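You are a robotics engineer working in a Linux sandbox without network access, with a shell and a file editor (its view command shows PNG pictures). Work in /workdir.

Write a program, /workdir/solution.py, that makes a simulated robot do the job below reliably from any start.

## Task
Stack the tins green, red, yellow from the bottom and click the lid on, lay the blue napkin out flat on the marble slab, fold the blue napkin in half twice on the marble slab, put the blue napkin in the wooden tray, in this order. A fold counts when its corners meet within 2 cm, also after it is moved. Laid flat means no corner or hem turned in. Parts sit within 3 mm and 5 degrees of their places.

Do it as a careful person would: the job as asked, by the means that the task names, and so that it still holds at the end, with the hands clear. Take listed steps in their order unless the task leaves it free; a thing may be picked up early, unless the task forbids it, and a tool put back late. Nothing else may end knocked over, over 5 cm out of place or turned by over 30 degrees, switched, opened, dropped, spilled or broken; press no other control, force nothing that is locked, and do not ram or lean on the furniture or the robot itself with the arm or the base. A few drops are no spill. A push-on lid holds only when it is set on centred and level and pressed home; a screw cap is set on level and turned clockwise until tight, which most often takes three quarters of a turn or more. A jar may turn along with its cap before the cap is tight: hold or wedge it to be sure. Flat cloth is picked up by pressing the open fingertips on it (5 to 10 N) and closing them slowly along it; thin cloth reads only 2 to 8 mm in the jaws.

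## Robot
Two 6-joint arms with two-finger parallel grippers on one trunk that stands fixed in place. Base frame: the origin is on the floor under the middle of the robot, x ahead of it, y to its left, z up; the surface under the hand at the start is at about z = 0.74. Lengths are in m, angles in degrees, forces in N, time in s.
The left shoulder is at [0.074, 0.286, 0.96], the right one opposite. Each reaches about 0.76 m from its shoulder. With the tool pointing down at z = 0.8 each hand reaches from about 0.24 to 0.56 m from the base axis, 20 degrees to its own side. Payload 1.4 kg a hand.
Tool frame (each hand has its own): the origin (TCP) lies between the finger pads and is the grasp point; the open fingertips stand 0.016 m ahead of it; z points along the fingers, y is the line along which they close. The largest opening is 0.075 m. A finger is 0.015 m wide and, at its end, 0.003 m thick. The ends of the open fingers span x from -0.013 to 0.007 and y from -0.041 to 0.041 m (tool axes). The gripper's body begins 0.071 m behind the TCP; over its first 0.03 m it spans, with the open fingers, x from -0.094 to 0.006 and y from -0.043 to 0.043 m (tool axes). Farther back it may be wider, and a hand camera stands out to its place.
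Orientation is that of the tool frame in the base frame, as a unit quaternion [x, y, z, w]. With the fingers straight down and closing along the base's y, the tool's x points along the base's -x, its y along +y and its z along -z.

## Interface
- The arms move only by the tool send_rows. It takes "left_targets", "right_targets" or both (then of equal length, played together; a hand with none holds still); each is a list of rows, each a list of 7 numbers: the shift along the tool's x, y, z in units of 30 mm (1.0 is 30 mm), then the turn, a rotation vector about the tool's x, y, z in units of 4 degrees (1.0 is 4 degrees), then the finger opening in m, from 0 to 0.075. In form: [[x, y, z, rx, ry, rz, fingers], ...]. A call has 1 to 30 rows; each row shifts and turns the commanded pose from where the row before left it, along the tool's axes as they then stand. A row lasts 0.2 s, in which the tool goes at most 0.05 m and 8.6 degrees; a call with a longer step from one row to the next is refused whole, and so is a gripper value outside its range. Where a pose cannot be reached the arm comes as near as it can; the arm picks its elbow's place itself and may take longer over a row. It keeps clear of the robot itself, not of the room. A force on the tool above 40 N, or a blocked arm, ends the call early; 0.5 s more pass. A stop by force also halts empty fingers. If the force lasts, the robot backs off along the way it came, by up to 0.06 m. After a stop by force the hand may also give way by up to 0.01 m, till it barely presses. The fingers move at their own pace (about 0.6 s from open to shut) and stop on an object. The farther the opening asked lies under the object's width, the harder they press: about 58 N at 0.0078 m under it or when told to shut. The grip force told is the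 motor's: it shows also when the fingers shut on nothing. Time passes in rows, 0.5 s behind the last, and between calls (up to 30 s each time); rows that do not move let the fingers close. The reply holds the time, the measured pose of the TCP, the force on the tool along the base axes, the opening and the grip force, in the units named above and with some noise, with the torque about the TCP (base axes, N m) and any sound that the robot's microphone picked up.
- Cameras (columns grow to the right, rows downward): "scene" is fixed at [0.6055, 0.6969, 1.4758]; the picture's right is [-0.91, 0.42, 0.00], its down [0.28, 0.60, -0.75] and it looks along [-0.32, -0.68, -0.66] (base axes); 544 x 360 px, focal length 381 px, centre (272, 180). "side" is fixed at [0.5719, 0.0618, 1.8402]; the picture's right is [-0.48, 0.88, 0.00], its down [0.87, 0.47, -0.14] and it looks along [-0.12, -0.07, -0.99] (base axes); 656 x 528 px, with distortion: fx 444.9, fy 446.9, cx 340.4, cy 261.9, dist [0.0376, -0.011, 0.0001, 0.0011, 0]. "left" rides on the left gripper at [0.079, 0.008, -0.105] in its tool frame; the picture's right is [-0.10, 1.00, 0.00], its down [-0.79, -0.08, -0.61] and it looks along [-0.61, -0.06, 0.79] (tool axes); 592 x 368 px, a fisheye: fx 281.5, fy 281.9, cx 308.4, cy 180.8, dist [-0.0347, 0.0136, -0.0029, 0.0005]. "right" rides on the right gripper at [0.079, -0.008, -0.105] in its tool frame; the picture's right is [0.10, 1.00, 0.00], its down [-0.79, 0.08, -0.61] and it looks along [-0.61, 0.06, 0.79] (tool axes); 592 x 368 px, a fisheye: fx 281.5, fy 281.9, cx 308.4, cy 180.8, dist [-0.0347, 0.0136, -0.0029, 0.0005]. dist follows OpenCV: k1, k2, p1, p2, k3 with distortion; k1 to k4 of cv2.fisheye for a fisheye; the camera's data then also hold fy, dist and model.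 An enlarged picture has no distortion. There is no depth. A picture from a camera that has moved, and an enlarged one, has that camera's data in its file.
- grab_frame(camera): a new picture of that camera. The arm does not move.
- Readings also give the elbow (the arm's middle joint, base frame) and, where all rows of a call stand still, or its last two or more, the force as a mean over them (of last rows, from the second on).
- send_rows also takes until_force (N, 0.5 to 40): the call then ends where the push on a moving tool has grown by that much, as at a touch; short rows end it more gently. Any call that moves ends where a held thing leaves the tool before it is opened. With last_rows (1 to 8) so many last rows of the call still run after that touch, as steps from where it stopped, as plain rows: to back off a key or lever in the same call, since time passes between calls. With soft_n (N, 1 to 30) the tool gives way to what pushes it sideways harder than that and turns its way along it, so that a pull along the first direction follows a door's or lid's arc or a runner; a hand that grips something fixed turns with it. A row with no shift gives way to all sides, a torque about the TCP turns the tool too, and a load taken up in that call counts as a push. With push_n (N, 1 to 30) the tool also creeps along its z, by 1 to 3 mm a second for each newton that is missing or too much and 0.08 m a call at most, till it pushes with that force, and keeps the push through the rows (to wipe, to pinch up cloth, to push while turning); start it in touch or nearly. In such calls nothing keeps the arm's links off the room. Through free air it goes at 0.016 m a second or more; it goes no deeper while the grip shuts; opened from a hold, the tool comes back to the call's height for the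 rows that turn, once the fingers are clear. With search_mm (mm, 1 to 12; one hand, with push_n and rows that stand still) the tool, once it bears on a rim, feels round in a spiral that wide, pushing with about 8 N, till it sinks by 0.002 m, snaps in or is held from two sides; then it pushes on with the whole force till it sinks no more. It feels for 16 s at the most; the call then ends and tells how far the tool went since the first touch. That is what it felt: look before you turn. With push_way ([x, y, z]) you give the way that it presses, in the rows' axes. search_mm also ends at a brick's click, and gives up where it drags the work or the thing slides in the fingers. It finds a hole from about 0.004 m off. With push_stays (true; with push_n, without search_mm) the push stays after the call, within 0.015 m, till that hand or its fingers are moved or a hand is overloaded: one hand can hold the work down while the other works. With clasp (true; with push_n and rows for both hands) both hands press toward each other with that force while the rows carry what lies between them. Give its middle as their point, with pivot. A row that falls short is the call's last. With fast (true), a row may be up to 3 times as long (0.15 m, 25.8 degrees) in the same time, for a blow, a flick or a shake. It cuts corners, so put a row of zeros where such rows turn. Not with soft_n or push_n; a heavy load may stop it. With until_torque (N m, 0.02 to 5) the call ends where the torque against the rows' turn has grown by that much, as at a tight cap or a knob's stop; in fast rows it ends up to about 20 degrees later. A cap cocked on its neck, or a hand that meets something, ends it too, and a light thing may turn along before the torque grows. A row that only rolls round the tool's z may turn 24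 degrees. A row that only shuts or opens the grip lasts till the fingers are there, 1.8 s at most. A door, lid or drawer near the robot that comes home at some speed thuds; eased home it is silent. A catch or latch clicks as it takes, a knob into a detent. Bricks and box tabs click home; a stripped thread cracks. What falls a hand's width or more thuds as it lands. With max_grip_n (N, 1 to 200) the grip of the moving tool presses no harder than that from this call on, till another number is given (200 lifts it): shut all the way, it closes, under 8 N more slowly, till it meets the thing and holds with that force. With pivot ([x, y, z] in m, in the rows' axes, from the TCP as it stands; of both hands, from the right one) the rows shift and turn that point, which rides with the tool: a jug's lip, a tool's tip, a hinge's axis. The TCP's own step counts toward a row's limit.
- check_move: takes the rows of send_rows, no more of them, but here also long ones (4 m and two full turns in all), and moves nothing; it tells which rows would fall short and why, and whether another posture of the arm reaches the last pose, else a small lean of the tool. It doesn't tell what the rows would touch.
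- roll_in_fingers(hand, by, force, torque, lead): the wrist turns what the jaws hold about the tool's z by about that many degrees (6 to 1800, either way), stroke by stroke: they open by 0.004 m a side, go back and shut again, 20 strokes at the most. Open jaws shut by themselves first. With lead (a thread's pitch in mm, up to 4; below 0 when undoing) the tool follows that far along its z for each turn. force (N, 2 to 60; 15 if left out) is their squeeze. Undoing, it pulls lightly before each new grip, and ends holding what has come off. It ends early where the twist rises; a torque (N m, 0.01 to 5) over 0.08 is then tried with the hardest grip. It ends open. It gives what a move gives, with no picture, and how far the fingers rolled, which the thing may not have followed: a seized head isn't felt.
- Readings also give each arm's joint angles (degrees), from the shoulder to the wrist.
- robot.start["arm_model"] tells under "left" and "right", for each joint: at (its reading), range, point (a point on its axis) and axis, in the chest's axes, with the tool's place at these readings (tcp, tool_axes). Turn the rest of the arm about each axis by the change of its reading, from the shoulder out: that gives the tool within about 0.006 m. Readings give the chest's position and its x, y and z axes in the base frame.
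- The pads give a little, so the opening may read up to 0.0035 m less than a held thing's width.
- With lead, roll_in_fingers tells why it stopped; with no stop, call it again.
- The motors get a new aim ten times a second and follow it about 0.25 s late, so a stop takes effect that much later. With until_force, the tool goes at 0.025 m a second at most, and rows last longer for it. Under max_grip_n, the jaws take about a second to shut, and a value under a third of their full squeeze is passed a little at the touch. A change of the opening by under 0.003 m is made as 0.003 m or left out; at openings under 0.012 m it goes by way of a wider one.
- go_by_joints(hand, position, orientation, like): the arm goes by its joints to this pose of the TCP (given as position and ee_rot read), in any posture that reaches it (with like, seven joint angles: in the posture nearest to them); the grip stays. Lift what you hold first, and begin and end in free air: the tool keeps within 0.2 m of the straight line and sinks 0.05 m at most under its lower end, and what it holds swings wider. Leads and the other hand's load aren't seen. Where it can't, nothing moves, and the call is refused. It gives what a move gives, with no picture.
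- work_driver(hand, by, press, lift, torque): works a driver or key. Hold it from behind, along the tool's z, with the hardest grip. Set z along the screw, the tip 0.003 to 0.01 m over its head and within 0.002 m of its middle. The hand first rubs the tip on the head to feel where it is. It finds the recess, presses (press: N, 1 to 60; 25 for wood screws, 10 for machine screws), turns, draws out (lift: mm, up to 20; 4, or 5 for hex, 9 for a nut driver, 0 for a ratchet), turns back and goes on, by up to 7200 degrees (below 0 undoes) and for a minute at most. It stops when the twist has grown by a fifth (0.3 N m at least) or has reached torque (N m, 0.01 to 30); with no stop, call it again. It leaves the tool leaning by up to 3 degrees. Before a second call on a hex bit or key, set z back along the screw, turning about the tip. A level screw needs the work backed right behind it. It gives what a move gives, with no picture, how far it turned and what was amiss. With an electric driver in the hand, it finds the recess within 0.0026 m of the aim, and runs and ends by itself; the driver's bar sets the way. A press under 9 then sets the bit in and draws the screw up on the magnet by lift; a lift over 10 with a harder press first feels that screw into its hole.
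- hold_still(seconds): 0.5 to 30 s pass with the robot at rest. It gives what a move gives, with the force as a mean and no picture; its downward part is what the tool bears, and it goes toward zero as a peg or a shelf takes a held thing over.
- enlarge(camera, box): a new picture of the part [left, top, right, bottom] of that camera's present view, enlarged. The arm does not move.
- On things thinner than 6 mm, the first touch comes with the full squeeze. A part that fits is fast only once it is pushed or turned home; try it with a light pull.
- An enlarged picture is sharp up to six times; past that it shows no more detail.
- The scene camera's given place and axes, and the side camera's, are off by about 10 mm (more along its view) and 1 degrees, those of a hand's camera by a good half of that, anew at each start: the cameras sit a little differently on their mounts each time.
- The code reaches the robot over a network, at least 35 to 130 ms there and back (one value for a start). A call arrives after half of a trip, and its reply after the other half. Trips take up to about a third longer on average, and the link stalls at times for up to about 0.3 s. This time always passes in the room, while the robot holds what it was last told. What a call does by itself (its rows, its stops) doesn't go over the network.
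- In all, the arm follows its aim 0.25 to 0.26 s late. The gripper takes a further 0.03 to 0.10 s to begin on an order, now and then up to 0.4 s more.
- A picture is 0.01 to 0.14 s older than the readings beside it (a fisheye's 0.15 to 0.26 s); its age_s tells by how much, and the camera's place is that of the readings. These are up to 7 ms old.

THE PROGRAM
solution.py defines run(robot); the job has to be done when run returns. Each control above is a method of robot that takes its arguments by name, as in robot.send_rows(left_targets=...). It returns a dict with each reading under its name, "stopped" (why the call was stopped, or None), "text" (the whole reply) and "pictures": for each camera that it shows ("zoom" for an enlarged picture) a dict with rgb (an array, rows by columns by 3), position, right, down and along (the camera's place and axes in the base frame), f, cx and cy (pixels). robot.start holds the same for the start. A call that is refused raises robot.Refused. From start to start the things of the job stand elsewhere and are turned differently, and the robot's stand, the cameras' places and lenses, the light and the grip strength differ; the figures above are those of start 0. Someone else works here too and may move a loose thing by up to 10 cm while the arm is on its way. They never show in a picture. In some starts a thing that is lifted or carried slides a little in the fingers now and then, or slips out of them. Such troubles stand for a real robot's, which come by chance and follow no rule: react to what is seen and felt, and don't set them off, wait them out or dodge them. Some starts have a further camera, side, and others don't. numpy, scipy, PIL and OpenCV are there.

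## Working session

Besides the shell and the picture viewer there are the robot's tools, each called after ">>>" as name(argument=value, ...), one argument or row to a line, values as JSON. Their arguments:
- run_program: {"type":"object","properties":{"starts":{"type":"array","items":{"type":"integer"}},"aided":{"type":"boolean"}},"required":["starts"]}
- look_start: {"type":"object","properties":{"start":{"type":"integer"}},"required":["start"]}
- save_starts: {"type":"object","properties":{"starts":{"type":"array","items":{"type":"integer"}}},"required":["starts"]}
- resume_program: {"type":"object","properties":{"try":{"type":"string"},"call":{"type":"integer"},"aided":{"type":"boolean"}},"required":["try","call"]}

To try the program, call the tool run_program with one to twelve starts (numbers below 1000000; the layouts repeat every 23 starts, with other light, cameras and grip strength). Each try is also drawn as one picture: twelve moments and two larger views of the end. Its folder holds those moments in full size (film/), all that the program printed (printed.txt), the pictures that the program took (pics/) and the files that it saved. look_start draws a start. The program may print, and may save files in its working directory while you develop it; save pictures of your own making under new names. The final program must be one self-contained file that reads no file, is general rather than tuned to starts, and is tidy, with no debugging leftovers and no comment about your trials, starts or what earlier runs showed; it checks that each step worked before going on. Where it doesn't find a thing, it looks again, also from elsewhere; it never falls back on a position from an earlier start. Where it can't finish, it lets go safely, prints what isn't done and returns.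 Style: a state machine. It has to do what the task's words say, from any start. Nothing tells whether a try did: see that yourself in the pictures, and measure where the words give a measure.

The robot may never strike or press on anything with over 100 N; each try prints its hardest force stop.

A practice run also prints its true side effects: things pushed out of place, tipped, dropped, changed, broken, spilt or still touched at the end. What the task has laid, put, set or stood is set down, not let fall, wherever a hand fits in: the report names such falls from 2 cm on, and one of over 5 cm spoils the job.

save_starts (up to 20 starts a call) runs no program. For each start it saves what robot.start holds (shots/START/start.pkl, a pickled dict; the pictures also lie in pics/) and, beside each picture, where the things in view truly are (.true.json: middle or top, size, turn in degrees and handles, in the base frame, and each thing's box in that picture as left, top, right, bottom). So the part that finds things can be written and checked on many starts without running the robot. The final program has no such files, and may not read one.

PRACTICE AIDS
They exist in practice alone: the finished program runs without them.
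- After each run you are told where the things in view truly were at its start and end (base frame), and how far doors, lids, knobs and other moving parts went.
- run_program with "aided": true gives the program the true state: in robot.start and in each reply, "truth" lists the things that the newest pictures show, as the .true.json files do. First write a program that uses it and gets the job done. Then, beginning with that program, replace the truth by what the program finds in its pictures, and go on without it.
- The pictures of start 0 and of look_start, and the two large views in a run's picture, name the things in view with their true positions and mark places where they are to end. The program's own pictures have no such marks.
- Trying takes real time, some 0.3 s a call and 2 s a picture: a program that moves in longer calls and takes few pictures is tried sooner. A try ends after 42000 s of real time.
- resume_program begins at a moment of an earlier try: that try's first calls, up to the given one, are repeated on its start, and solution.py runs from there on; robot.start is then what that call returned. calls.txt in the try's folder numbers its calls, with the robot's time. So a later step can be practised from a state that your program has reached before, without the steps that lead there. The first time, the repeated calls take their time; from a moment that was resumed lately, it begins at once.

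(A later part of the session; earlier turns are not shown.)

```bash
cd /workdir && cat src/b3_napkin.py; cat dev/hooks.py dev/jobhooks.py dev/clothhooks.py
```

```text
# ---------------------------------------------------------------- seeing the napkin and the tray

def looks_like_tray(rgb):
    red, green, blue = np.moveaxis(rgb, -1, 0)
    return (green - blue < 0.49 * (red - blue)) & (red > 1.25 * blue) & (green > 0.42 * red) & (red > 40)


def find_tray(view, around):
    """The tray's place near a point, on that level, and how well a reddish square fits there."""
    plan = Plan(around, 0.3, 0.002)
    rgb = view.sample(plan.points)
    napkin = morph(blueness(rgb) > 0.16, cv2.MORPH_CLOSE, 8)
    votes = np.where(looks_like_tray(rgb) | napkin, 1.0 - 0.3 * napkin, -1.0 * (looks_like_wood(rgb) | looks_like_marble(rgb)))
    return best_square(plan, votes * view.shows(plan.points), TRAY_SIDE)


def blueness(rgb):
    return np.log((rgb[..., 2] + 12) / (rgb[..., 0] + 12))


def tints(views, points, unseen=0.0):
    """The blueness at points, each from the first view that shows it."""
    found = np.select([view.shows(points) for view in views], [blueness(view.sample(points)) for view in views], unseen)
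    return np.clip(found, -0.18, 0.3).astype(np.float32)


def nearest_stripe(views, point, across):
    """The shift from a point to the middle of the nearest of the stripes that lie side by side along a direction."""
    steps, between_colours = np.arange(-62, 63) / 2000, 0.09
    strip = point + steps[:, None, None] * across + np.linspace(-0.012, 0.012, 25)[:, None] * np.cross(UP, across)
    paleness = between_colours - tints(views, strip, between_colours).mean(1)
    shifts = steps[np.abs(steps) <= CHECK_PITCH / 2]
    stripes = np.maximum(STRIPE_WIDTH - np.abs(wrap(steps - shifts[:, None], CHECK_PITCH)), 0)
    return shifts[np.argmax(stripes @ (paleness * np.hanning(len(steps))))] * across


def find_top_corner(views, corner, legs, pale_hems):
    """The top layer's corner near a corner of the outline, found by the check that begins there; None if it is turned in."""
    steps = np.arange(-7, 68) / 1000
    points = corner + 0.002 * UP + np.dstack(np.meshgrid(steps, steps)) @ legs
    stripes = [(np.arange(0.5, 40) / 1000 + STRIPE_WIDTH * (not pale)) % CHECK_PITCH < STRIPE_WIDTH for pale in pale_hems]
    check = np.outer(2 - stripes[1], 2 - stripes[0]).astype(np.float32)
    fits = cv2.matchTemplate(*(cv2.GaussianBlur(image, (0, 0), 1.5) for image in (tints(views, points), check)), cv2.TM_CCOEFF_NORMED)
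    best = np.unravel_index(np.argmax(fits - 5 * norm(points - corner)[:len(fits), :len(fits)]), fits.shape)
    return points[best] if fits[best] > 0.84 else None


def morph(mask, operation, radius):
    kernel = cv2.getStructuringElement(cv2.MORPH_ELLIPSE, (2 * radius + 1, 2 * radius + 1))
    return cv2.morphologyEx(mask.astype(np.uint8), operation, kernel) > 0


def weave_of(blue, mask):
    """The local direction of the check, as complex numbers with four times its bearing."""
    down, across = np.gradient(cv2.GaussianBlur(blue.astype(np.float32), (0, 0), 2))
    weights = np.hypot(down, across) * morph(mask, cv2.MORPH_ERODE, 4)
    angles = 4 * np.arctan2(down, across)
    real, imaginary, total = (cv2.GaussianBlur(weights * part, (0, 0), 14) for part in (np.cos(angles), np.sin(angles), 1))
    return (real + 1j * imaginary) / (total + 1e-4)


def fit_line(points, start, end, doubt=0.02):
    """Shifts the ends of a stretch sideways, by about doubt at most, onto the line that most of the points follow."""
    along = unit(level(end - start))
    across = np.cross(UP, along)
    shares = (points - start) @ along / norm(level(end - start))
    shifts = consensus(np.c_[1 - shares, shares], (points - start) @ across, np.ones(len(points)), np.full(2, doubt), 0.003)
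    return np.array([start, end]) + shifts[:, None] * across


def legs_of(corners):
    """For each corner of a four-sided figure, the directions of its sides: lengthwise, then across."""
    return unit(corners[[[1, 3], [0, 2], [3, 1], [2, 0]]] - corners[:, None])


class Cloth:
    """The napkin's silhouette on a plan with millimetre cells, pieced together from views."""

    def __init__(self, plan, views):
        self.plan, self.views = plan, views
        shown, blue, stripes = np.zeros((3, *plan.points.shape[:2]), bool)
        for view in views:
            rgb, fresh = view.sample(plan.points), view.shows(plan.points) & ~shown
            tint = cv2.GaussianBlur(blueness(rgb), (0, 0), 1)
            blue |= morph(fresh & (tint > 0.16) & (rgb[..., 2] > rgb[..., 0] + 14), cv2.MORPH_OPEN, 1)
            stripes |= fresh & (tint > -0.115) & (rgb[..., 0] < view.glare)
            shown |= fresh
        stripes = morph(stripes & morph(blue, cv2.MORPH_DILATE, 9), cv2.MORPH_OPEN, 2)
        labels, _ = ndimage.label(ndimage.binary_fill_holes(morph(blue | stripes, cv2.MORPH_CLOSE, 9)))
        self.mask = mask = (labels > 0) & (labels == np.bincount(labels.ravel(), blue.ravel()).argmax())
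        self.share = mask.sum() * (plan.cell / NAPKIN_SIDE) ** 2
        if self.share < 0.03:
            raise Setback("the napkin is not in sight")
        self.centre = plan.points[mask].mean(0)
        self.hidden = plan.points[morph(mask, cv2.MORPH_DILATE, 12) & ~shown][::40]
        columns, rows = cv2.findContours(mask.astype(np.uint8), cv2.RETR_EXTERNAL, cv2.CHAIN_APPROX_NONE)[0][0][::3, 0].T
        weave = weave_of(blue, mask)
        self.evenness = abs(weave[mask].mean())
        border, weave = plan.points[rows, columns], weave[rows, columns]
        inward = unit(np.cross(np.roll(border, -6, 0) - np.roll(border, 6, 0), UP))
        behind, ahead = (unit(level(np.roll(border, steps, 0) - border)) for steps in (12, -12))
        hemness, *leg_fits = (np.real(weave * np.exp(-4j * bearing(way))) for way in (inward, behind, ahead))
        cornerness = np.maximum(np.min(leg_fits, axis=0), 0) * np.cross(behind, ahead)[:, 2]
        in_view = morph(shown, cv2.MORPH_ERODE, 6)[rows, columns]
        if in_view.sum() < 20:
            raise Setback("the napkin's edge is not in sight")
        self.outline, self.inward, self.hemness, self.cornerness = (part[in_view] for part in (border, inward, hemness, cornerness))

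    def near_hem(self):
        """The right and left end of the longest straight hem that faces the robot."""
        facing = (self.inward[:, 0] > 0.6) & (self.hemness > 0.2)
        if facing.sum() >= 20:
            points = self.outline[facing]
            start, end = fit_line(points, *(np.median(points, 0) + [[0, -0.15, 0], [0, 0.15, 0]]), 0.08)
            along = unit(end - start)
            places, offsets = np.array([along, np.cross(along, UP)]) @ (self.outline - start).T
            hem = places[facing & (np.abs(offsets) < 0.012) & (np.abs(self.inward @ along) < 0.4)]
            if len(hem) >= 20:
                places = places[(np.abs(offsets) < 0.015) & (places > hem.min() - 0.025) & (places < hem.max() + 0.025)]
                return start + np.array([[places.min()], [places.max()]]) * along
        return np.array([self.centre, self.centre])

    def box(self):
        """The corners of the smallest rectangle round the outline: near right, far right, far left, near left."""
        box = self.plan.place(cv2.boxPoints(cv2.minAreaRect(self.plan.cells(self.outline).astype(np.float32))))
        return at_height(box[np.argsort(bearing(box - box.mean(0)))], self.centre[2])

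    def corners(self):
        """The corners of the best four-sided figure, in the same order."""
        lines = []
        for start, end in zip(self.box, np.roll(self.box, -1, 0)):
            inward = np.cross(UP, unit(end - start))
            points = self.outline[(self.inward @ inward > 0.8) & ((self.outline - start) @ inward < 0.05)]
            lines.append(np.cross(*at_height(fit_line(points, start, end), 1.0)))
        crossings = np.cross(np.roll(lines, 1, 0), lines)
        crossings = at_height(crossings / crossings[:, 2:], self.centre[2])
        return np.array([self.sharpen(*corner) for corner in zip(crossings, legs_of(crossings))])

    def sharpen(self, corner, legs):
        """Moves a corner to where the stretches of the outline next to it would meet."""
        for _ in range(2):
            places = ((self.outline - corner) @ np.linalg.pinv(legs)).T
            beside = (np.abs(places) < 0.015) & (np.abs(places[::-1] - 0.025) < 0.011)
            corner = corner + (np.array([np.median(np.r_[off[near], 0]) for off, near in zip(places, beside)]) + 0.0007) @ legs
        return corner

    def tip(self, index):
        """The point of the outline that sticks out most at a corner."""
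        return self.outline[np.argmin(self.outline @ legs_of(self.corners)[index].sum(0))]

    def hem_tint(self, inward):
        return np.median(tints(self.views, self.outline[self.inward @ inward > 0.9] + STRIPE_WIDTH / 2 * inward))

    def pale_hems(self):
        """For each corner and each of its legs, whether the check begins with a stripe that way."""
        return np.array([[self.hem_tint(leg) < self.hem_tint(-leg) for leg in legs] for legs in legs_of(self.corners)])

    def mismatch(self, corner, legs, pale_hems):
        """How far the top layer's corner lies from a corner of the outline."""
        found = find_top_corner(self.views, corner, legs, pale_hems)
        return np.inf if found is None else norm(level(found - corner))

    def gaps(self, points):
        """How far points lie from the outline."""
        return cdist(points[:, :2], self.outline[:, :2]).min(1)

    def has_sharp_corners(self):
        """Whether no tip is turned in; the one where the pale hems cross looks like marble, and so may seem blunt."""
        palest = np.argmin([sum(map(self.hem_tint, legs)) for legs in legs_of(self.corners)])
        return np.delete(self.gaps(self.corners), palest).max() < 0.0058


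# ================================================================ DEV HOOKS
import pickle, time, os, traceback, copy
np.set_printoptions(precision=4, suppress=True, linewidth=180)
_lf = open('log.txt', 'a') if '/runs/' in os.getcwd() else None
class Spy:
    def __init__(s, robot, n=0):
        s._r=robot; s.n=n; s.start=robot.start; s.Refused=robot.Refused; s.truth={}; s.t=robot.start.get('time',0); s.see(robot.start); s.t0=time.time(); print(time.strftime('%H:%M:%S'),file=_lf)
    def see(s,r):
        for t in r.get('truth') or []: s.truth[t['name']]=t
        s.t=r.get('time',s.t); s.last=r
    def __getattr__(s, name):
        f=getattr(s._r,name)
        def call(**k):
            s.n+=1
            try: r=f(**k)
            except s.Refused as e: log('  REFUSED',name,e); raise
            s.see(r)
            extra=[l for l in r['text'].splitlines() if not l.startswith(('time','left_','right_','chest','taken','stops so far')) and 'f, cx' not in l and 'joints allow' not in l]
            if extra or r['stopped']: log('  REPLY',name,r['stopped'],extra,r.get('left_joint angles'),r.get('right_joint angles'))
            return r
        return call
SPY=None; SHOTS=[]
def log(*a): print(f'[{SPY.n} {SPY.t:.0f}s {time.time()-SPY.t0:.0f}r]' if SPY else '',*a,file=_lf,flush=True)
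def keep(view,tag='',**k):
    v=copy.copy(view); v.rgb=view.rgb.clip(0,255).astype(np.uint8)
    os.makedirs('v',exist_ok=True); pickle.dump(dict(view=v.__dict__,tag=tag,n=SPY.n,truth=copy.deepcopy(SPY.truth),**k),open(f'v/{SPY.n:04d}.pkl','wb'))
def _wrap(cls,name,after):
    f=getattr(cls,name)
    def g(self,*a,**k):
        r=f(self,*a,**k); after(self,r,*a,**k); return r
    setattr(cls,name,g)
_keep=lambda rig,v,arm,*a,**k: keep(v,arm.name,hand=arm.pose,opening=arm.opening,slab=rig.slab.__dict__)
_wrap(Rig,'snapshot',_keep); _wrap(Rig,'look',_keep)
_FIX={}
def fixed(cam,c,r,tag=''):
    if cam not in _FIX: _FIX[cam]=View(SPY.grab_frame(camera=cam)['pictures'][cam])
    v=_FIX[cam]; px=v.project(np.array(c)+r*np.r_[np.eye(3),-np.eye(3)])
    box=np.clip(np.r_[px.min(0),px.max(0)],0,np.r_[v.size,v.size]).round().astype(int).tolist()
    try: keep(View(SPY.enlarge(camera=cam,box=box)['pictures']['zoom']),cam+' '+str(tag))
    except SPY.Refused as e: log('refused',e)
def tru(n): return [t for k,t in SPY.truth.items() if n in k][0]
def rel(a,b):
    try: return ((np.array(tru(a)['centre'])-tru(b)['centre'])*1e3).round(1),tru(a)['tilt']
    except Exception: return ''
def _cg(t,v): h=t.held; log('  grip',t.load,(t.grip[:3,3]*1e3).round(1),'tilt',np.degrees(h[:2,2]).round(1),'open',t.carrier.opening)
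_wrap(Tiffin,'check_grip',_cg)
_wrap(Tiffin,'plan',lambda t,r,n:log('PLAN',n,r[0].name,r[2]))
_wrap(Tiffin,'aim_at_stack',lambda t,r:log('  aimed',rel(t.load,t.stack[-1]),((t.held[:3,3]-t.places[t.stack[-1]])*1e3).round(1)))
_wrap(Tiffin,'refind',lambda t,r,a,n:log('  refind',n,r[:3,3],np.degrees(r[:2,2]).round(1)))
Job.report=lambda j,e:log('SETBACK',j.state,repr(e),[f.name for f in traceback.extract_tb(e.__traceback__) if f.name!='g'][1:])
def checkpoint(job):
    r=job.rig.robot; job.rig.robot=None; os.makedirs('ck',exist_ok=True)
    class P(pickle.Pickler):
        def persistent_id(s,o): return o.__name__ if isinstance(o,type) and globals().get(o.__name__) is o and o.__module__==Job.__module__ else None
    with open(f'ck/{SPY.n:04d}.pkl','wb') as f: P(f).dump((job,SPY.truth))
    job.rig.robot=r
def restore(robot,run,n):
    global SPY
    class U(pickle.Unpickler):
        def persistent_load(s,name): return globals()[name]
    job,truth=U(open(f'/workdir/runs/{run}/ck/{n:04d}.pkl','rb')).load()
    SPY=job.rig.robot=Spy(robot,n); SPY.truth={**truth,**SPY.truth}
    return job
_wrap(Job,'step',lambda j,r:(log('STATE ->',j.state),checkpoint(j)))
RESUME=None
def main(job): job.run()
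def run(robot):
    global SPY
    if RESUME: job=restore(robot,*RESUME)
    else: SPY=Spy(robot); job=Job(SPY)
    try: main(job)
    except Exception: log(traceback.format_exc())
    log('END')
def quick(robot,run,n,base=0):
    job=restore(robot,run,n); SPY.n=base
    job.__dict__.setdefault('layings',1); job.__dict__.setdefault('draws',0); job.__dict__.setdefault('pulls',0); job.__dict__.setdefault('remedies',0); job.napkin.__dict__.pop('lane',None); job.rig.__dict__.setdefault('tray',getattr(job.napkin,'tray',None)); job.folds=job.folds or 0; job.napkin.__dict__.setdefault('spine',heading(2.6)); job.napkin.hands.misses=0; JOB[0]=job
    for a in job.rig.arms: a.read(robot.start); a.aim=a.angles; a.jaw=a.opening if a.opening>0.008 else 0.0; job.rig.relax(a)
    return job
def nap(tag=''):
    t=tru('blue napkin'); c=np.array(t['own_corners']); log('NAP',tag,(c*1e3).round().astype(int).tolist(),'open',t['lies_open'],'top',t['top_z'],'jaws',[round(SPY.last[h+'_opening']*1e3,1) for h in HANDS if h+'_opening' in SPY.last]); return c
def desc(p): return f"yaw {np.degrees(bearing(-(turn_onto(p[:3, 2], -UP) @ p[:3, 0]))):.0f} z {p[:3,2].round(2)}"
def close_up(rig,arm,r=0.06): rig.snapshot(arm,ring(arm.tip,r))
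def script(f,*ck):
    global run
    def run(robot):
        job=quick(robot,*ck)
        try: f(job,job.rig,ClothHands(job.rig))
        except Exception: log(traceback.format_exc())
        log('END')
LASTN={}
def _ci(c,r,plan,views): LASTN['views']=list(views)
_wrap(Cloth,'__init__',_ci)
def _dump():
    os.makedirs('n',exist_ok=True); pickle.dump(LASTN['d'],open(f"n/{LASTN['d']['n']:04d}.pkl",'wb'))
def _obs(n,r,centre,*a):
    c=n.cloth; im=np.zeros(c.plan.points.shape,np.uint8)
    for v in LASTN['views'][::-1]:
        s=v.shows(c.plan.points); im[s]=v.sample(c.plan.points).clip(0,255)[s]
    t=SPY.truth.get('blue napkin'); sl=n.rig.slab; tc=None
    if t: tc=sl.centre+(np.array(t['own_corners'])-SPY.truth['marble slab']['top'])@yawed(sl.yaw).T
    who=[f.name for f in traceback.extract_stack() if f.name not in('g','_obs')][-1]
    LASTN['d']=dict(n=SPY.n,who=who,im=cv2.imencode('.png',im)[1],centre=c.plan.points.mean((0,1)),c=c.centre,outline=c.outline,hem=c.near_hem(),true=tc,open=t and t['lies_open'],bites=[],slab=sl.__dict__); _dump()
    log('  seen',who,len(LASTN['views']),'share',round(c.share,2),'hem',norm(np.diff(c.near_hem(),axis=0)).round(3),'open',t and t['lies_open'])
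_wrap(Napkin,'observe',_obs)
_pinch=ClothHands.pinch
def _pn(h,bites,*a):
    if 'd' in LASTN: LASTN['d']['bites']+=[(b.edge,b.inward) for b in bites.values()]; _dump()
    try: _pinch(h,bites,*a)
    finally: log('  drawn',[(a.name,round(a.opening*1e3,1),mm(a.tip-b.middle),desc(a.pose)) for a,b in bites.items()])
ClothHands.pinch=_pn
_gather=ClothHands.gather
def _gn(h,bites,*a):
    try: return _gather(h,bites,*a)
    finally: log('  drawn',[(a.name,round(a.opening*1e3,1),mm(a.tip-b.middle),desc(a.pose)) for a,b in bites.items()])
ClothHands.gather=_gn
FILM=False
_follow=Rig.follow
def _fo(rig,routes,pace=0.03):
    r=np.array(list(routes.values())[0])
    if FILM and traceback.extract_stack()[-2].name=='carry' and r[:,2,3].max()>1.0:
        j=r[:,2,3].argmax()+1; _follow(rig,{a:q[:j] for a,q in routes.items()},pace)
        fixed('scene',np.mean([a.tip for a in routes],0)-0.16*UP,0.21,'hang'); routes={a:q[j:] for a,q in routes.items()}
    _follow(rig,routes,pace)
Rig.follow=_fo
Cloth.__getstate__=lambda c:{**c.__dict__,'views':[]}
Plan.__getstate__=lambda p:{**p.__dict__,'points':p.points.astype(np.float32)}
def _shape(j,r,*a):
    c=j.napkin.cloth
    try:
        co=c.corners; sides=np.roll(co,-1,0)-co; m=lambda x:(np.array(x)*1e3).round().astype(int).tolist()
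        s=['sides',m(norm(sides)),'cg',m(c.gaps(co)),'eg',m(c.gaps((co+np.linspace(0.1,.9,12)[:,None,None]*sides).reshape(-1,3)).max())]
        if 'blue napkin' in SPY.truth: tc=np.array(tru('blue napkin')['own_corners']); s+=['true',m(norm(np.roll(tc,-1,0)-tc)),m(norm(tc[:2]-tc[2:])),tru('blue napkin')['lies_open']]
        log('  SHAPE',j.state,'->',r,*s)
        if j.folds and 'blue napkin' in SPY.truth: nap()
    except Exception as e: log('  SHAPE',e)
_wrap(Job,'next_for_napkin',_shape)
def _sw(s,r,views,guess,legs):
    e=''
    if 'blue napkin' in SPY.truth: c=truec(JOB[0].rig); d=c-r[0]; e=mm(d[norm(d)<0.06])
    log('  swatch','shift',mm(r[0]-guess)[:2],'fit',round(r[1],2),'true-found',e)
_wrap(Swatch,'find',_sw)
JOB=[None]
_step=Job.step
def _st(j): JOB[0]=j; _step(j)
Job.step=_st
LIMIT=2400
def _lim(j,r):
    if time.time()-SPY.t0>LIMIT and not j.folds: raise TimeoutError('dev limit')
_wrap(Job,'step',_lim)
```

```bash
cd /workdir && cat exp/common.py; cat dev/mkexp.sh; cat dev/ed.py
```

```text
mm=lambda x:(np.clip(x,-9.999,9.999)*1e3).round().astype(int).tolist()
def runno(): return int(os.getcwd().split('/runs/')[1][:3])
def truec(rig):
    sl=rig.slab; return sl.centre+(np.array(tru('blue napkin')['own_corners'])-SPY.truth['marble slab']['top'])@yawed(sl.yaw).T
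def spread4(tag=''):
    if 'blue napkin' not in SPY.truth: return
    c=np.array(tru('blue napkin')['own_corners']); d=cdist(c,c)[np.triu_indices(4,1)]; log('SPREAD',tag,mm(d[d<0.15]),mm(c-[0,0,0.75]),'top',mm(tru('blue napkin')['top_z']-0.75))
MOMENTS={}
def moment(run,ck,call=None):
    for l in open(f'/workdir/runs/{run}/calls.txt'):
        if l.split()[0]==str(call or ck): MOMENTS[float(l.split()[1])]=(run,ck,call or ck)
def moment2(run,ck,run2,call):
    for l in open(f'/workdir/runs/{run2}/calls.txt'):
        if l.split()[0]==str(call): MOMENTS[float(l.split()[1])]=(run,ck,call)
def auto(f):
    global run
    def run(robot):
        k=min(MOMENTS,key=lambda k:abs(k-robot.start['time'])); job=quick(robot,*MOMENTS[k]); log('FROM',MOMENTS[k]); job.__dict__.setdefault('leeway',1.0)
        try: f(job,job.rig,job.napkin)
        except Exception: log(traceback.format_exc())
        log('END')
STOP=(); ONCE=True; MAXV=3
def main(job):
    while job.state!='done' and job.visits[job.state]<MAXV and job.state not in STOP:
        s=job.state; job.visits[s]+=1; job.step()
        if s in('fold_once','fold_twice','line_up','put_away'):
            fixed('scene',job.napkin.cloth.centre,0.14 if s=='fold_once' else 0.1,s); spread4(s)
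            if ONCE and (s=='put_away' and job.state!='find_napkin' or not job.folds and job.state!='find_napkin'): break
def onward(job,rig,n): job.state='find_napkin'; main(job)
def relc(rig,tag,ref=2):
    c=truec(rig); d=cdist(c,c).max(); log('REL',tag,mm(c-at_height(c[ref],rig.slab.centre[2])),'max3',mm(d),'max2',mm(cdist(c[:,:2],c[:,:2]).max()),'ref',mm(c[ref,:2]),'top',mm(tru('blue napkin')['top_z']-0.75))
_rel=ClothHands.release
def _rel2(h,arms): arms=list(arms); log('  release at',[round(a.opening*1e3,1) for a in arms]); _rel(h,arms)
ClothHands.release=_rel2
def rec(tag,rig,**k):
    if 'blue napkin' in SPY.truth: pickle.dump(dict(tag=tag,n=SPY.n,true=truec(rig),top=tru('blue napkin')['top_z'],tips={a.name:a.pose for a in rig.arms},jaws={a.name:a.opening for a in rig.arms},**k),open('rec.pkl','ab'))
def _around(name):
    f=getattr(Napkin,name)
    def g(n):
        rec('before '+name,n.rig,est=n.cloth.corners); r=f(n); rec('after '+name,n.rig,est=n.cloth.corners,box=n.cloth.box,r=r); log('  RESULT',name,r and np.round(r*1e3)); return r
    setattr(Napkin,name,g)
for _n in('fold_once','fold_twice','line_up','put_away'): _around(_n)
_wrap(Napkin,'worst_flaw',lambda n,r:log('  flaw',mm(r[0]-n.cloth.centre)[:2],r[1].round(1)[:2],mm(r[2])))
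JAM=0.0075; PP=dict(slant=0.85,a=0.021,b=0.021,d=0.03,bite=0.0115,x=0.46,z=0.01,w=0.028)
_wrap(Rig,'set_jaws',lambda rig,r,o:max(o.values())==0 and JOB[0].napkin.hands.holders and log('  shut',[round(a.opening*1e3,1) for a in o]))
_wrap(ClothHands,'pinch',lambda h,*a:rec('pinched',h.rig)); _wrap(ClothHands,'gather',lambda h,*a:rec('pinched',h.rig))
_wrap(Swatch,'find',lambda s,r,views,guess,legs,*a:rec('find',JOB[0].rig,guess=guess,legs=legs,tints=s.tints,found=r,est=JOB[0].napkin.cloth.corners))
_ns=nearest_stripe
def nearest_stripe(views,point,across):
    r=_ns(views,point,across); log('  stripe','left' if point[1]>JOB[0].napkin.cloth.centre[1] else 'right',round(r@across*1e3,1)); return r
def stat(n,tag):
    if 'blue napkin' not in SPY.truth: return
    rig=n.rig; c=truec(rig); c=c[cdist(n.cloth.corners,c).argmin(1)]; e=n.cloth.corners; LASTN['order']=cdist(e,truec(rig)).argmin(1)
    log('NOTE',tag,'sides',mm(norm(level(np.roll(c,-1,0)-c))),mm(norm(np.roll(e,-1,0)-e)),'diag',mm(norm(level(c[2:]-c[:2]))),mm(norm(e[2:]-e[:2])),'z',mm(c[:,2]-rig.slab.centre[2]),'top',mm(tru('blue napkin')['top_z']-0.75),'open',tru('blue napkin')['lies_open'],'share',round(n.cloth.share,3),'at',mm(e.mean(0)-rig.slab.centre)[:2],round(np.degrees(n.skew_to(rig.slab))))
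_f1=Napkin.fold_once
def _fold1(n):
    stat(n,'flat'); r=_f1(n)
    if 'blue napkin' in SPY.truth: c=truec(n.rig)[LASTN['order']]; e=n.cloth.corners; log('NOTE result left',mm(c[2]-c[3]),'right',mm(c[1]-c[0]),'top',mm(tru('blue napkin')['top_z']-0.75),'est',mm(r),'sides',mm(norm(np.roll(e,-1,0)-e)))
    return r
Napkin.fold_once=_fold1
_wrap(Napkin,'smooth',lambda n,r:stat(n,'smoothed'))
_wrap(Napkin,'take_middle_line',lambda n,r,*_:[close_up(n.rig,a,0.05) for a in n.rig.arms])
def _sc(h,r,arm,corner,*a):
    if 'blue napkin' in SPY.truth: log('NOTE in hand',mm(h.rig.slab.beyond(corner)),mm(sorted(apply(inverse(arm.pose),truec(h.rig)),key=norm)[:2]),arm.opening,mm(arm.tip-corner))
    close_up(h.rig,arm)
_wrap(ClothHands,'scoop',_sc)
def _lo(n,r,goal):
    if 'blue napkin' in SPY.truth: log('NOTE lower',mm(r[0]-goal),mm(sorted(truec(n.rig)-r[0],key=norm)[:2]),np.degrees(bearing(r[1])).round())
    if 'blue napkin' in SPY.truth: LASTN['o4']=np.argsort(truec(n.rig)[:,2])
_wrap(Napkin,'see_lower_corner',_lo)
def _so(n,r):
    if 'blue napkin' in SPY.truth: slab=n.rig.slab; near,far=n.folded[:2]; c=np.array(sorted(truec(n.rig),key=lambda p:norm(p-near))[:2]); log('NOTE overhang est',mm(slab.beyond(near)),round(bearing(far-near),2),'true',mm(slab.beyond(c)),'z',mm(c[:,2]-slab.centre[2]))
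_wrap(Napkin,'slide_out',_so)
_wrap(Napkin,'see_lower_corner',lambda n,r,g:LASTN.update(low=r[0]))
def _state(rig,tag):
    r=LASTN['low']
    if 'blue napkin' in SPY.truth:
        c=truec(rig); o=LASTN['o4']; log('NOTE',tag,'tip',mm(rig.right.tip-r),'low',mm(c[o[:2]]-r),'top',mm(c[o[2:]]-r),'z',rig.right.pose[:3,2].round(1))
def _to(h,r,origins,slants,onward,pace,stations):
    rig=h.rig
    if stations[-1][1]<0.02: [close_up(rig,a,0.12) for a in rig.arms]; _state(rig,'laid')
_wrap(ClothHands,'turn_over',_to)
_tp=ClothHands.tip_over
def _tp2(h,arm,onward):
    fixed('scene',LASTN['low']+[-0.06,0.06,0],0.1,'laid'); _state(h.rig,'left off'); v=VARIANT(h.rig); log('NOTE variant',v)
    _tp(h,arm,onward) if v else h.release([arm])
VARIANT=lambda rig:1
ClothHands.tip_over=_tp2
_wrap(Napkin,'fold_twice',lambda n,r:(_state(n.rig,'final'),log('NOTE packet',mm(n.folded-LASTN['low']))))
#!/bin/bash
cd /workdir; cat "$@" > solution.py; python3 -m py_compile solution.py
def ed(f,*pairs):
    f=f if f[0]=='/' else '/workdir/'+f; s=open(f).read()
    for a,b in zip(pairs[::2],pairs[1::2]):
        assert s.count(a)==1,(s.count(a),a)
        s=s.replace(a,b)
    open(f,'w').write(s)

def cut(f,a,b,new=''):
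    f='/workdir/'+f; s=open(f).read(); i=s.index(a); j=s.index(b,i) if b else len(s); open(f,'w').write(s[:i]+new+s[j:])
```

```bash
cd /workdir && cat src/c_rig.py
```

```text
# ---------------------------------------------------------------- the arms

# Balls that wrap the hand: x, y, z from the shut fingertips, the share of the opening that adds to y, and the radius.
HAND_BALLS = np.array([[x, side * y, z, side / 2, radius]
                       for x, y, z, radius in [(-0.003, 0.001, -0.012, 0.012), (-0.014, 0.003, -0.042, 0.021),
                                               (-0.015, 0.008, -0.078, 0.025), (-0.07, 0.008, -0.078, 0.025)]
                       for side in (-1, 1)] + [[0.083, 0, -0.128, 0, 0.025], [-0.044, 0, -0.11, 0, 0.05]])
ARM_RADII = np.r_[HAND_BALLS[:, 4], 0.045, 0.045, 0.05, 0.045, 0.045, 0.055, 0.045, 0.045, 0.055]
NO_ARM = np.zeros((len(ARM_RADII), 3))
OPEN_FINGERTIPS = np.array([[0.0064, -0.039, -0.001], [0.0064, 0.039, -0.001]])
FINGER_SHAPE = np.array([[0.009, -0.002, 0.002], [0.009, 0.006, 0.002], [-0.008, -0.002, 0.002],
                         [-0.06, -0.002, -0.085], [0.004, -0.002, -0.085], [0.004, 0.03, -0.085]])
PALM_SHAPE = np.array(list(itertools.product((-0.094, 0.008), (-0.046, 0.046), (-0.08, -0.117))))


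def arms_apart(balls, others):
    squares = np.sum(balls ** 2, -1)[..., None] + np.sum(others ** 2, -1)[..., None, :] - 2 * balls @ np.swapaxes(others, -1, -2)
    return (np.sqrt(np.abs(squares)) - ARM_RADII[:, None] - ARM_RADII).min((-1, -2))


class Arm:
    """One arm: its readings, what it was last told, and how its true pose differs from the read one."""

    # Spreads of the calibrated errors: joint zeros, sag per N m, the camera's mount and the arm's.
    SPREAD = np.r_[np.radians([0.6, 0.6, 0.6, 3, 2.5, 3]), np.radians([0.01, 0.04, 0.04, 0.3, 0.3, 0.3]),
                   [0.008] * 3, np.radians([0.5] * 3), [0.004] * 3, np.radians([0.3, 1.0, 0.1])]
    SAG = np.radians([0, 0.14, 0, 0.35, 0.7, 0])
    PLAY = np.radians(0.12)

    def __init__(self, name, start):
        self.name = name
        chest = pose(np.array(start["chest axes"]).T, start["chest position"])
        self.chain = Chain(start["arm_model"][name], chest)
        self.lens = View(start["pictures"][name])
        self.mount = inverse(self.chain.tool) @ self.lens.frame
        self.errors = np.zeros(len(self.SPREAD))
        self.play = np.zeros(6)
        self.balance = np.ones(3, np.float32)
        self.read(start)
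        self.aim = self.angles
        self.jaw = self.opening

    def read(self, reply):
        axes = Rotation.from_quat(reply[self.name + "_ee_rot"]).as_matrix()
        self.angles = self.chain.solve(pose(axes, reply[self.name + "_position"] + TIP_AHEAD * axes[:, 2]))[0]
        self.opening = float(np.clip(reply[self.name + "_opening"], 0, JAW_OPEN))
        self.posture = {key: [float(value) for value in reply[f"{self.name}_{reading}"]]
                        for key, reading in (("position", "position"), ("orientation", "ee_rot"), ("like", "joint angles"))}
        self.force = np.array(reply.get(self.name + "_mean force", reply[self.name + "_wrist_force"]))

    def _bend(self, angles, errors):
        """True minus read joint angles."""
        hand = self.chain.forward(angles) @ np.array([-0.04, 0, -0.12, 1])
        return errors[:6] + (self.SAG + errors[6:12]) * self.chain.torques(angles, hand[..., :3], -10 * UP)

    def _stand(self, errors):
        """How the whole arm is displaced; the readings are about right in the home posture."""
        home = self.chain.forward(self.chain.home + self._bend(self.chain.home, errors))
        return shifted(small_pose(errors[18:]), self.chain.tool[:3, 3]) @ pose(np.eye(3), -home[:3, 3])

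    def true_pose(self, angles, errors=None, play=None):
        errors = self.errors if errors is None else errors
        bent = angles + self._bend(angles, errors) + (self.play if play is None else play)
        return self._stand(errors) @ self.chain.forward(bent)

    def camera_in_hand(self, errors=None):
        errors = self.errors if errors is None else errors
        return self.mount @ small_pose(errors[12:18])

    def solve(self, target):
        """The joint readings at which the hand truly has a pose, and the degrees of room there."""
        angles, room = self.chain.solve(inverse(self._stand(self.errors)) @ target)
        angles = angles - self._bend(angles, self.errors) - self.play
        return angles, np.minimum(self.chain.solve(self.chain.forward(angles))[1], room + 2)

    @property
    def pose(self):
        return self.true_pose(self.angles)

    @property
    def tip(self):
        return self.pose[:3, 3]

    def shifted_aims(self, shifts):
        return self.solve(shifted(self.true_pose(self.aim), shifts))[0]

    def pushing(self, targets, force):
        """The aims with which the soft joints exert a force at the fingertips in these poses."""
        angles = self.solve(targets)[0]
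        return angles + self.chain.torques(angles, targets[..., :3, 3], force) / JOINT_STIFFNESS

    def rows(self, track, openings):
        """The rows for send_rows that lead through a list of joint aims."""
        poses = self.chain.forward(track) @ pose(np.eye(3), -TIP_AHEAD * UP)
        steps = inverse(poses[:-1]) @ poses[1:]
        return np.c_[steps[:, :3, 3] / 0.03, np.degrees(rotvec_of(steps[:, :3, :3])) / 4, np.broadcast_to(openings, len(steps))]

    def outward(self, point):
        return bearing(point - self.chain.foot)

    def distance(self, point):
        return norm(level(point - self.chain.foot))

    def balls(self, angles, opening=None):
        """The middles of balls with ARM_RADII that wrap the arm, from the fingertips to the shoulder."""
        points, axes = self.chain.joints(angles)
        shoulder, elbow, knuckle, wrist = np.moveaxis(points[..., 1:5, :], -2, 0)
        motor = wrist - 0.06 * self.chain.signs[4] * axes[..., 4, :]
        limbs = np.stack([motor, wrist, *np.linspace(knuckle, elbow, 4), *np.linspace(elbow, shoulder, 4)[1:]], -2)
        hand = HAND_BALLS[:, :3] + HAND_BALLS[:, 3:4] * [0, self.opening if opening is None else opening, 0]
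        return np.concatenate([apply(self.true_pose(angles), hand), limbs], -2)


class Rig:
    """Both arms with their cameras, and what they have to keep clear of."""

    def __init__(self, robot):
        self.robot = robot
        self.arms = self.left, self.right = [Arm(name, robot.start) for name in HANDS]
        self.slab, self.tray = None, None
        self.posts = {"mast": (2 * UP, 0.04)}
        self.sounds = ""
        self.random = np.random.default_rng(0)

    def other(self, arm):
        return self.right if arm is self.left else self.left

    def nearer(self, point):
        return min(self.arms, key=lambda arm: arm.distance(point))

    @property
    def table(self):
        return TABLE_HEIGHT if self.slab is None else self.slab.centre[2] - SLAB_THICKNESS

    def on_surface(self, points):
        heights = SLAB_THICKNESS * (self.slab.beyond(level(points)) < 0)
        if self.tray is not None:
            beyond = self.tray.beyond(level(points))
            heights = np.select([beyond < -TRAY_WALL, beyond < 0], [TRAY_FLOOR, TRAY_HEIGHT], heights)
        return at_height(points, self.table + heights)

    # ------------------------------------------------------------ keeping clear

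    def clearance(self, arm, angles, opening=JAW_OPEN, ignore=(), other_balls=None):
        """The least distance of the arm from the table, the robot and the upright things in posts."""
        balls, other = arm.balls(angles, opening), self.other(arm)
        others = other.balls(other.angles) if other_balls is None else other_balls
        hand, both_radii = slice(len(HAND_BALLS)), ARM_RADII[:, None] + ARM_RADII
        past_trunk = np.where(LEFT, np.abs(balls), balls) - np.abs(arm.chain.foot) - [0.11, 0.12, -0.05]
        gaps = [(balls[..., 4:, 2] - ARM_RADII[4:]).min(-1) - self.table - TRAY_HEIGHT + 0.004,
                arms_apart(balls, others),
                (norm(balls[..., hand, None, :] - balls[..., None, -3:, :]) - both_radii[hand, -3:]).min((-1, -2)) - 0.015,
                (norm(np.maximum(past_trunk, 0)) - ARM_RADII)[..., :-3].min(-1)]
        for name, (top, radius) in self.posts.items():
            if name not in ignore:
                beside, above = norm(level(balls - top)) - radius, balls[..., 2] - top[2]
                gaps.append((np.hypot(np.maximum(beside, 0), np.maximum(above, 0)) - ARM_RADII).min(-1))
        return np.min(gaps, axis=0)

    def strain(self, arm, targets, opening, ignore=(), other_balls=None):
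        """A cost for poses: small in easy reach, infinite out of reach or too close to something."""
        angles, room = arm.solve(targets)
        clear = self.clearance(arm, angles, opening, ignore, other_balls)
        cost = np.maximum(12 - room, 0) / 12 + np.maximum(0.025 - clear, 0) / 0.025
        return np.where((room > 2) & (clear > 0.004), cost, np.inf)

    @staticmethod
    def cheapest_route(arm, options, costs, start):
        """Picks one pose from each row of options so that costs and joint travel are least; returns poses and cost."""
        totals, previous, choices = np.zeros(1), arm.solve(start)[0][None], []
        for angles, cost in zip(arm.solve(options)[0], costs):
            ways = totals + 10 * cdist(angles, previous, "sqeuclidean")
            totals, previous = ways.min(1) + cost, angles
            choices.append(ways.argmin(1))
        picks = [totals.argmin()]
        for choice in choices[:0:-1]:
            picks.insert(0, choice[picks[0]])
        return options[np.arange(len(options)), picks], totals.min()

    # ------------------------------------------------------------ moving

    def note(self, reply):
        for arm in self.arms:
            arm.read(reply)
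        self.sounds += " ".join(line for line in reply["text"].splitlines() if line.startswith("heard"))

    def wait(self, seconds=0.5):
        self.note(self.robot.hold_still(seconds=seconds))

    def send(self, tracks, jaws=None):
        """Plays one list of joint aims per arm, a row each; a step that is too long for a row is halved."""
        tracks = {arm: np.array([arm.aim, *track]) for arm, track in tracks.items()}
        rows = {arm: arm.rows(track, (jaws or {}).get(arm, arm.jaw)) for arm, track in tracks.items()}
        too_long = np.any([(norm(steps[:, :3]) > 1.63) | (norm(steps[:, 3:6]) > 2.1) for steps in rows.values()], axis=0)
        if too_long.any():
            long = np.flatnonzero(too_long)
            return self.send({arm: np.insert(track[1:], long, (track[long] + track[long + 1]) / 2, 0) for arm, track in tracks.items()},
                             {arm: np.repeat(steps[:, 6], 1 + too_long) for arm, steps in rows.items()})
        for first in range(0, len(too_long), 30):
            reply = self.robot.send_rows(**{arm.name + "_targets": rows[arm][first:first + 30].tolist() for arm in rows})
            self.note(reply)
            for arm, track in tracks.items():
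                arm.aim, arm.jaw = track[:first + 31][-1], rows[arm][:first + 30][-1, 6]
            if reply["stopped"] or "out of reach" in reply["text"]:
                for arm in tracks:
                    self.relax(arm)
            if reply["stopped"]:
                raise Setback(reply["stopped"])

    def relax(self, arm):
        """Aims an arm at where it is, so that the aim from which rows count is known again."""
        arm.aim = arm.angles
        with contextlib.suppress(self.robot.Refused):
            self.note(self.robot.go_by_joints(hand=arm.name, **arm.posture))

    def swing(self, goals, pace=0.045):
        """Moves arms straight in joint space."""
        count = 1
        while True:
            tracks = {arm: np.linspace(arm.aim, goal, count + 1) for arm, goal in goals.items()}
            steps = [gap(arm.chain.forward(track[:-1]), arm.chain.forward(track[1:])) for arm, track in tracks.items()]
            excess = max(max(way.max() / pace, angle.max() / 8) for way, angle in steps)
            if excess <= 1:
                return self.send({arm: track[1:] for arm, track in tracks.items()})
            count = int(np.ceil(count * excess))

    def follow(self, routes, pace=0.03):
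        """Moves hands together along straight lines through lists of poses; pace is in metres a row."""
        routes = {arm: np.array([arm.true_pose(arm.aim), *route]) for arm, route in routes.items()}
        needs = [np.maximum(way / pace, angle / 7) for way, angle in (gap(r[:-1], r[1:]) for r in routes.values())]
        counts = np.maximum(np.ceil(np.max(needs, axis=0)), 1).astype(int)
        tracks = {}
        for arm, route in routes.items():
            poses = np.concatenate([blend(a, b, np.arange(1, n + 1) / n) for a, b, n in zip(route, route[1:], counts)])
            angles, room = arm.solve(poses)
            if room.min() < -12:
                raise Setback(f"the {arm.name} arm cannot follow its way")
            tracks[arm] = np.clip(angles, *arm.chain.limits.T)
        self.send(tracks)

    def go(self, arm, target, pace=0.03):
        self.follow({arm: [target]}, pace)

    def travel(self, arm, target, opening=JAW_OPEN):
        """Takes an empty hand to a pose, by a detour if something is in the way."""
        self.relax(arm)
        goal, widest = arm.solve(target)[0], max(opening, arm.opening)
        arm.jaw = opening
        need = min(0.025, self.clearance(arm, np.array([arm.angles, goal]), widest).min() - 0.003)
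        if self.clearance(arm, np.linspace(arm.angles, goal, 25), widest).min() < need:
            middle = (arm.angles + goal) / 2
            vias = middle + self.random.normal(size=(200, 6)) * np.linspace(0.1, 0.6, 200)[:, None]
            vias, room = arm.chain.solve(arm.chain.forward(vias))
            vias = vias[room > 3]
            ways = np.concatenate([np.linspace(arm.angles, vias, 14), np.linspace(vias, goal, 14)])
            clear = self.clearance(arm, ways, widest).min(0)
            if clear.max() < min(need, 0.003):
                raise Setback(f"no free way for the {arm.name} arm")
            self.swing({arm: vias[np.argmax(np.minimum(clear, need) - 0.002 * norm(vias - middle))]})
        self.swing({arm: goal})

    def settle(self, targets, within=0.001, tries=8):
        """Nudges the aims until the joints' friction and sag no longer keep the hands off their poses."""
        for _ in range(tries):
            aims = {}
            for arm, target in targets.items():
                way, angle = gap(arm.pose, target)
                if way > within or angle > 1.0:
                    aims[arm] = arm.aim + np.clip(arm.solve(target)[0] - arm.angles, -0.03, 0.03)
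            if not aims:
                break
            self.swing(aims)

    def press(self, forces, rows=2, air=0.0):
        """Goes through a gap of air, then shifts the aims so that the soft joints add these forces at the fingertips."""
        tracks = {}
        for arm, force in forces.items():
            touch = arm.shifted_aims(air * unit(force))
            tracks[arm] = np.linspace(touch, touch + arm.chain.torques(arm.angles, arm.tip, force) / JOINT_STIFFNESS, rows + 1)
        self.send(tracks)

    def set_jaws(self, openings):
        self.send({arm: [arm.aim] for arm in openings}, openings)

    def rest_pose(self, arm):
        side = np.sign(arm.chain.foot[1])
        return hand_pose(at_height(arm.chain.foot + 0.27 * heading(0.7 * side), 1.03), 0.7 * side, 0.4)

    def rest(self, arm):
        if gap(arm.pose, self.rest_pose(arm))[0] > 0.03:
            self.travel(arm, self.rest_pose(arm))

    # ------------------------------------------------------------ looking

    def sight(self, arm, poses, points):
        """Which points the camera would see, past its open fingers and the other arm, from hand poses."""
        cameras = poses @ arm.camera_in_hand()
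        local = apply(inverse(cameras), points)
        across, down = np.moveaxis(local[..., :2] / np.maximum(local[..., 2:], 1e-3), -1, 0)
        past_fingers = (down < -0.16 + 0.7 * np.clip(np.abs(across) - 0.35, 0, 0.6)) | ((np.abs(across) < 0.18) & (down < 0.2))
        other = self.other(arm)
        eyes = cameras[..., None, :3, 3]
        balls = other.balls(other.angles) - eyes
        rays = unit(points - eyes)
        along = np.maximum(rays @ np.swapaxes(balls, -1, -2), 0)
        past_arm = (norm(balls)[..., None, :] ** 2 - along ** 2 > ARM_RADII ** 2)[..., 2:].all(-1)
        return past_fingers & past_arm & (np.abs(across) < 1.0) & (down > -1.05)

    def lookouts(self, arm, middle, heights, count=6000):
        """Reachable, clear hand poses around a point, and their joint angles."""
        random = self.random.uniform
        swing = arm.outward(middle) + random(-0.7, 0.7, count)
        tips = at_height(arm.chain.foot + random(0.15, 0.62, (count, 1)) * heading(swing), self.table + random(*heights, count))
        poses = hand_pose(tips, swing + random(-1.8, 1.8, count), random(0, 0.9, count), swing + random(-1.2, 1.2, count))
        poses = poses[(arm.chain.solve(poses)[1] > 7) & (tips[:, 0] > 0.24) & (np.abs(swing) < 1.2)]
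        angles = arm.solve(poses)[0]
        clear = self.clearance(arm, angles) > 0.03
        return poses[clear], angles[clear]

    def go_look(self, arm, points, steepness=1.0, away_from=None):
        """Takes an open hand to where its camera sees the points at about that sine of slope, and returns the view."""
        poses, angles = self.lookouts(arm, points.mean(0), (0.14, 0.45))
        eyes = (poses @ arm.camera_in_hand())[:, :3, 3]
        score = (4 * self.sight(arm, poses, points).mean(1) - 2 * np.abs(unit(eyes[:, None] - points)[..., 2] - steepness).mean(1)
                 - 0.05 * np.abs(angles - arm.angles).max(1))
        if away_from is not None:
            score += 3 * np.minimum(norm(eyes - away_from), 0.2)
        best = np.argsort(-score)[:30]
        direct = self.clearance(arm, np.linspace(arm.angles, angles[best], 12)[2:]).min(0) > 0.025
        for choice in best[np.argsort(-score[best] - 0.3 * direct)][::10]:
            with contextlib.suppress(Setback):
                self.travel(arm, poses[choice])
                return self.look(arm, points)
        raise Setback(f"the {arm.name} arm cannot get to where it would see")

    def snapshot(self, arm, points):
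        """An enlarged picture from a hand's camera that takes in the points, with the robot masked out."""
        self.wait()
        lens = arm.lens
        lens.frame = arm.pose @ arm.camera_in_hand()
        pixels = np.clip(lens.project(points), [60, 0], lens.size - [60, 0])
        low = np.minimum(pixels.min(0), lens.size - 100)
        box = np.r_[low, np.maximum(pixels.max(0), low + [100, 40])]
        view = View(self.robot.enlarge(camera=arm.name, box=[int(v) for v in box])["pictures"]["zoom"], arm.balance)
        view.frame = lens.frame
        view.cover(apply(arm.pose, PALM_SHAPE))
        for side in (-1, 1):
            view.cover(apply(arm.pose, (FINGER_SHAPE + [0, arm.opening / 2, 0]) * [1, side, 1]))
        other = self.other(arm)
        for middle, radius in zip(other.balls(other.angles), ARM_RADII):
            view.cover(middle + ring(0, radius) @ turn_onto(UP, middle - view.eye).T)
        return view

    def register(self, arm, view, spread, doubts):
        """Corrects a view's pose, and the arm's play with it, by the slab's edges; returns those edges."""
        def camera(play):
            return arm.true_pose(arm.angles, play=play) @ arm.camera_in_hand()

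        for doubt in doubts:
            edges = slab_edges(view, self.slab, doubt)
            arm.play = least_squares(lambda play: np.r_[edge_misfit(camera(play), edges, self.slab), play / spread],
                                     np.zeros(6), loss="soft_l1", x_scale=0.01).x
            view.frame = camera(arm.play)
        return edges

    def look(self, arm, points):
        arm.play = np.zeros(6)
        view = self.snapshot(arm, points)
        self.register(arm, view, Arm.PLAY, [0.02])
        return view

    # ------------------------------------------------------------ calibrating

    def locate_slab(self):
        """Finds the slab roughly, from the hands' present places or else from others."""
        for swing in (None, 0.0, -0.6, 0.6):
            if swing is not None:
                self.swing({arm: arm.solve(hand_pose(at_height(arm.chain.foot + 0.27 * heading(swing), 1.0), swing, 0.25))[0]
                            for arm in self.arms})
            cameras = HANDS + ("scene",)
            views = [View(self.robot.grab_frame(camera=name)["pictures"][name]) for name in cameras]
            score, slab = max((find_slab(view) for view in views), key=lambda found: found[0])
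            if score > 0.45:
                self.slab = slab
                return
        raise Setback("the marble slab is not in sight")

    def measure_fingertips(self, arm):
        """Holds the open fingers in front of the slab and returns the rays to their tips."""
        poses, angles = self.lookouts(arm, self.slab.centre, (0.12, 0.2))
        eyes = (poses @ arm.camera_in_hand())[:, None, :3, 3]
        rays = unit(apply(poses, OPEN_FINGERTIPS) - eyes)
        behind = eyes + rays * (self.slab.centre[2] - eyes[..., 2:]) / np.minimum(rays[..., 2:], -0.01)
        order = np.argsort(self.slab.beyond(behind).max(1) + 0.02 * np.abs(angles - arm.angles).max(1))
        for choice in order[:40:10]:
            self.travel(arm, poses[choice])
            tips = apply(arm.pose, OPEN_FINGERTIPS)
            view = self.snapshot(arm, apply(arm.pose, ring(0, 0.058)))
            rays = find_fingertips(view, view.project(tips))
            if rays is not None:
                return rays
        raise Setback(f"the {arm.name} fingertips cannot be made out")

    def sight_slab(self, arm, count=10):
        """Views the slab from postures that differ much; returns joint angles, view and edge rays for each."""
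        outline = self.slab.outline(8)
        poses, angles = self.lookouts(arm, self.slab.centre, (0.12, 0.35))
        seen = self.sight(arm, poses, outline).mean(1)
        good = seen >= min(0.6, np.percentile(seen, 90))
        poses, angles, chosen = poses[good], angles[good], [seen[good].argmax()]
        weights = np.array([2, 2, 1.5, 2, 2, 0.7])
        while len(chosen) < count:
            chosen.append(norm((angles[:, None] - angles[chosen]) * weights).min(1).argmax())
        sightings = []
        while chosen:
            nearest = min(chosen, key=lambda i: np.abs(angles[i] - arm.angles).max())
            chosen.remove(nearest)
            self.travel(arm, poses[nearest])
            view = self.snapshot(arm, Square(self.slab.centre, self.slab.yaw, SLAB_SIDE + 0.08).outline(4))
            edges = self.register(arm, view, 0.06, [0.13, 0.05, 0.012])
            arm.play = np.zeros(6)
            if len(set(edges[:, 0])) >= 3:
                sightings.append((arm.angles, view, edges))
        if len(sightings) < 6:
            raise Setback(f"the {arm.name} camera saw too little of the slab")
        return list(zip(*sightings))

    def calibrate(self):
        """Fits both arms' errors and the slab's place to views of the slab and of the fingertips."""
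        angles, views, edges, tips = {}, {}, {}, {}
        for arm in self.arms:
            self.rest(self.other(arm))
            angles[arm], views[arm], edges[arm] = self.sight_slab(arm)
            tips[arm] = self.measure_fingertips(arm)
        spread = np.r_[0.05, 0.05, 0.003, 0.1, Arm.SPREAD, Arm.SPREAD]

        def unpack(values):
            values = values * spread
            slab = Square(self.slab.centre + values[:3], self.slab.yaw + values[3], SLAB_SIDE)
            return slab, dict(zip(self.arms, values[4:].reshape(2, -1)))

        def cameras(arm, errors):
            return arm.true_pose(np.array(angles[arm]), errors[arm]) @ arm.camera_in_hand(errors[arm])

        def misfit(values):
            slab, errors = unpack(values)
            parts = [values]
            for arm in self.arms:
                rays = unit(apply(inverse(arm.camera_in_hand(errors[arm])), OPEN_FINGERTIPS))
                parts.append((rays - tips[arm]).ravel() / 0.002)
                parts += [edge_misfit(camera, seen, slab) / 2 for camera, seen in zip(cameras(arm, errors), edges[arm])]
            return np.concatenate(parts)

        values = np.zeros(len(spread))
        for doubt in (0.015, 0.006, 0.004):
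            values = least_squares(misfit, values, loss="soft_l1", max_nfev=25, ftol=1e-4).x
            slab, errors = unpack(values)
            for arm in self.arms:
                for view, camera in zip(views[arm], cameras(arm, errors)):
                    view.frame = camera
                edges[arm] = [slab_edges(view, slab, doubt) for view in views[arm]]
        if np.median(np.abs(misfit(values))) > 0.7 or min(sum(map(len, edges[arm])) for arm in self.arms) < 500:
            raise Setback("the views of the slab do not agree")
        self.slab = slab
        for arm in self.arms:
            arm.errors = errors[arm]
            arm.balance = arm.balance * white_balance(views[arm], slab)
```

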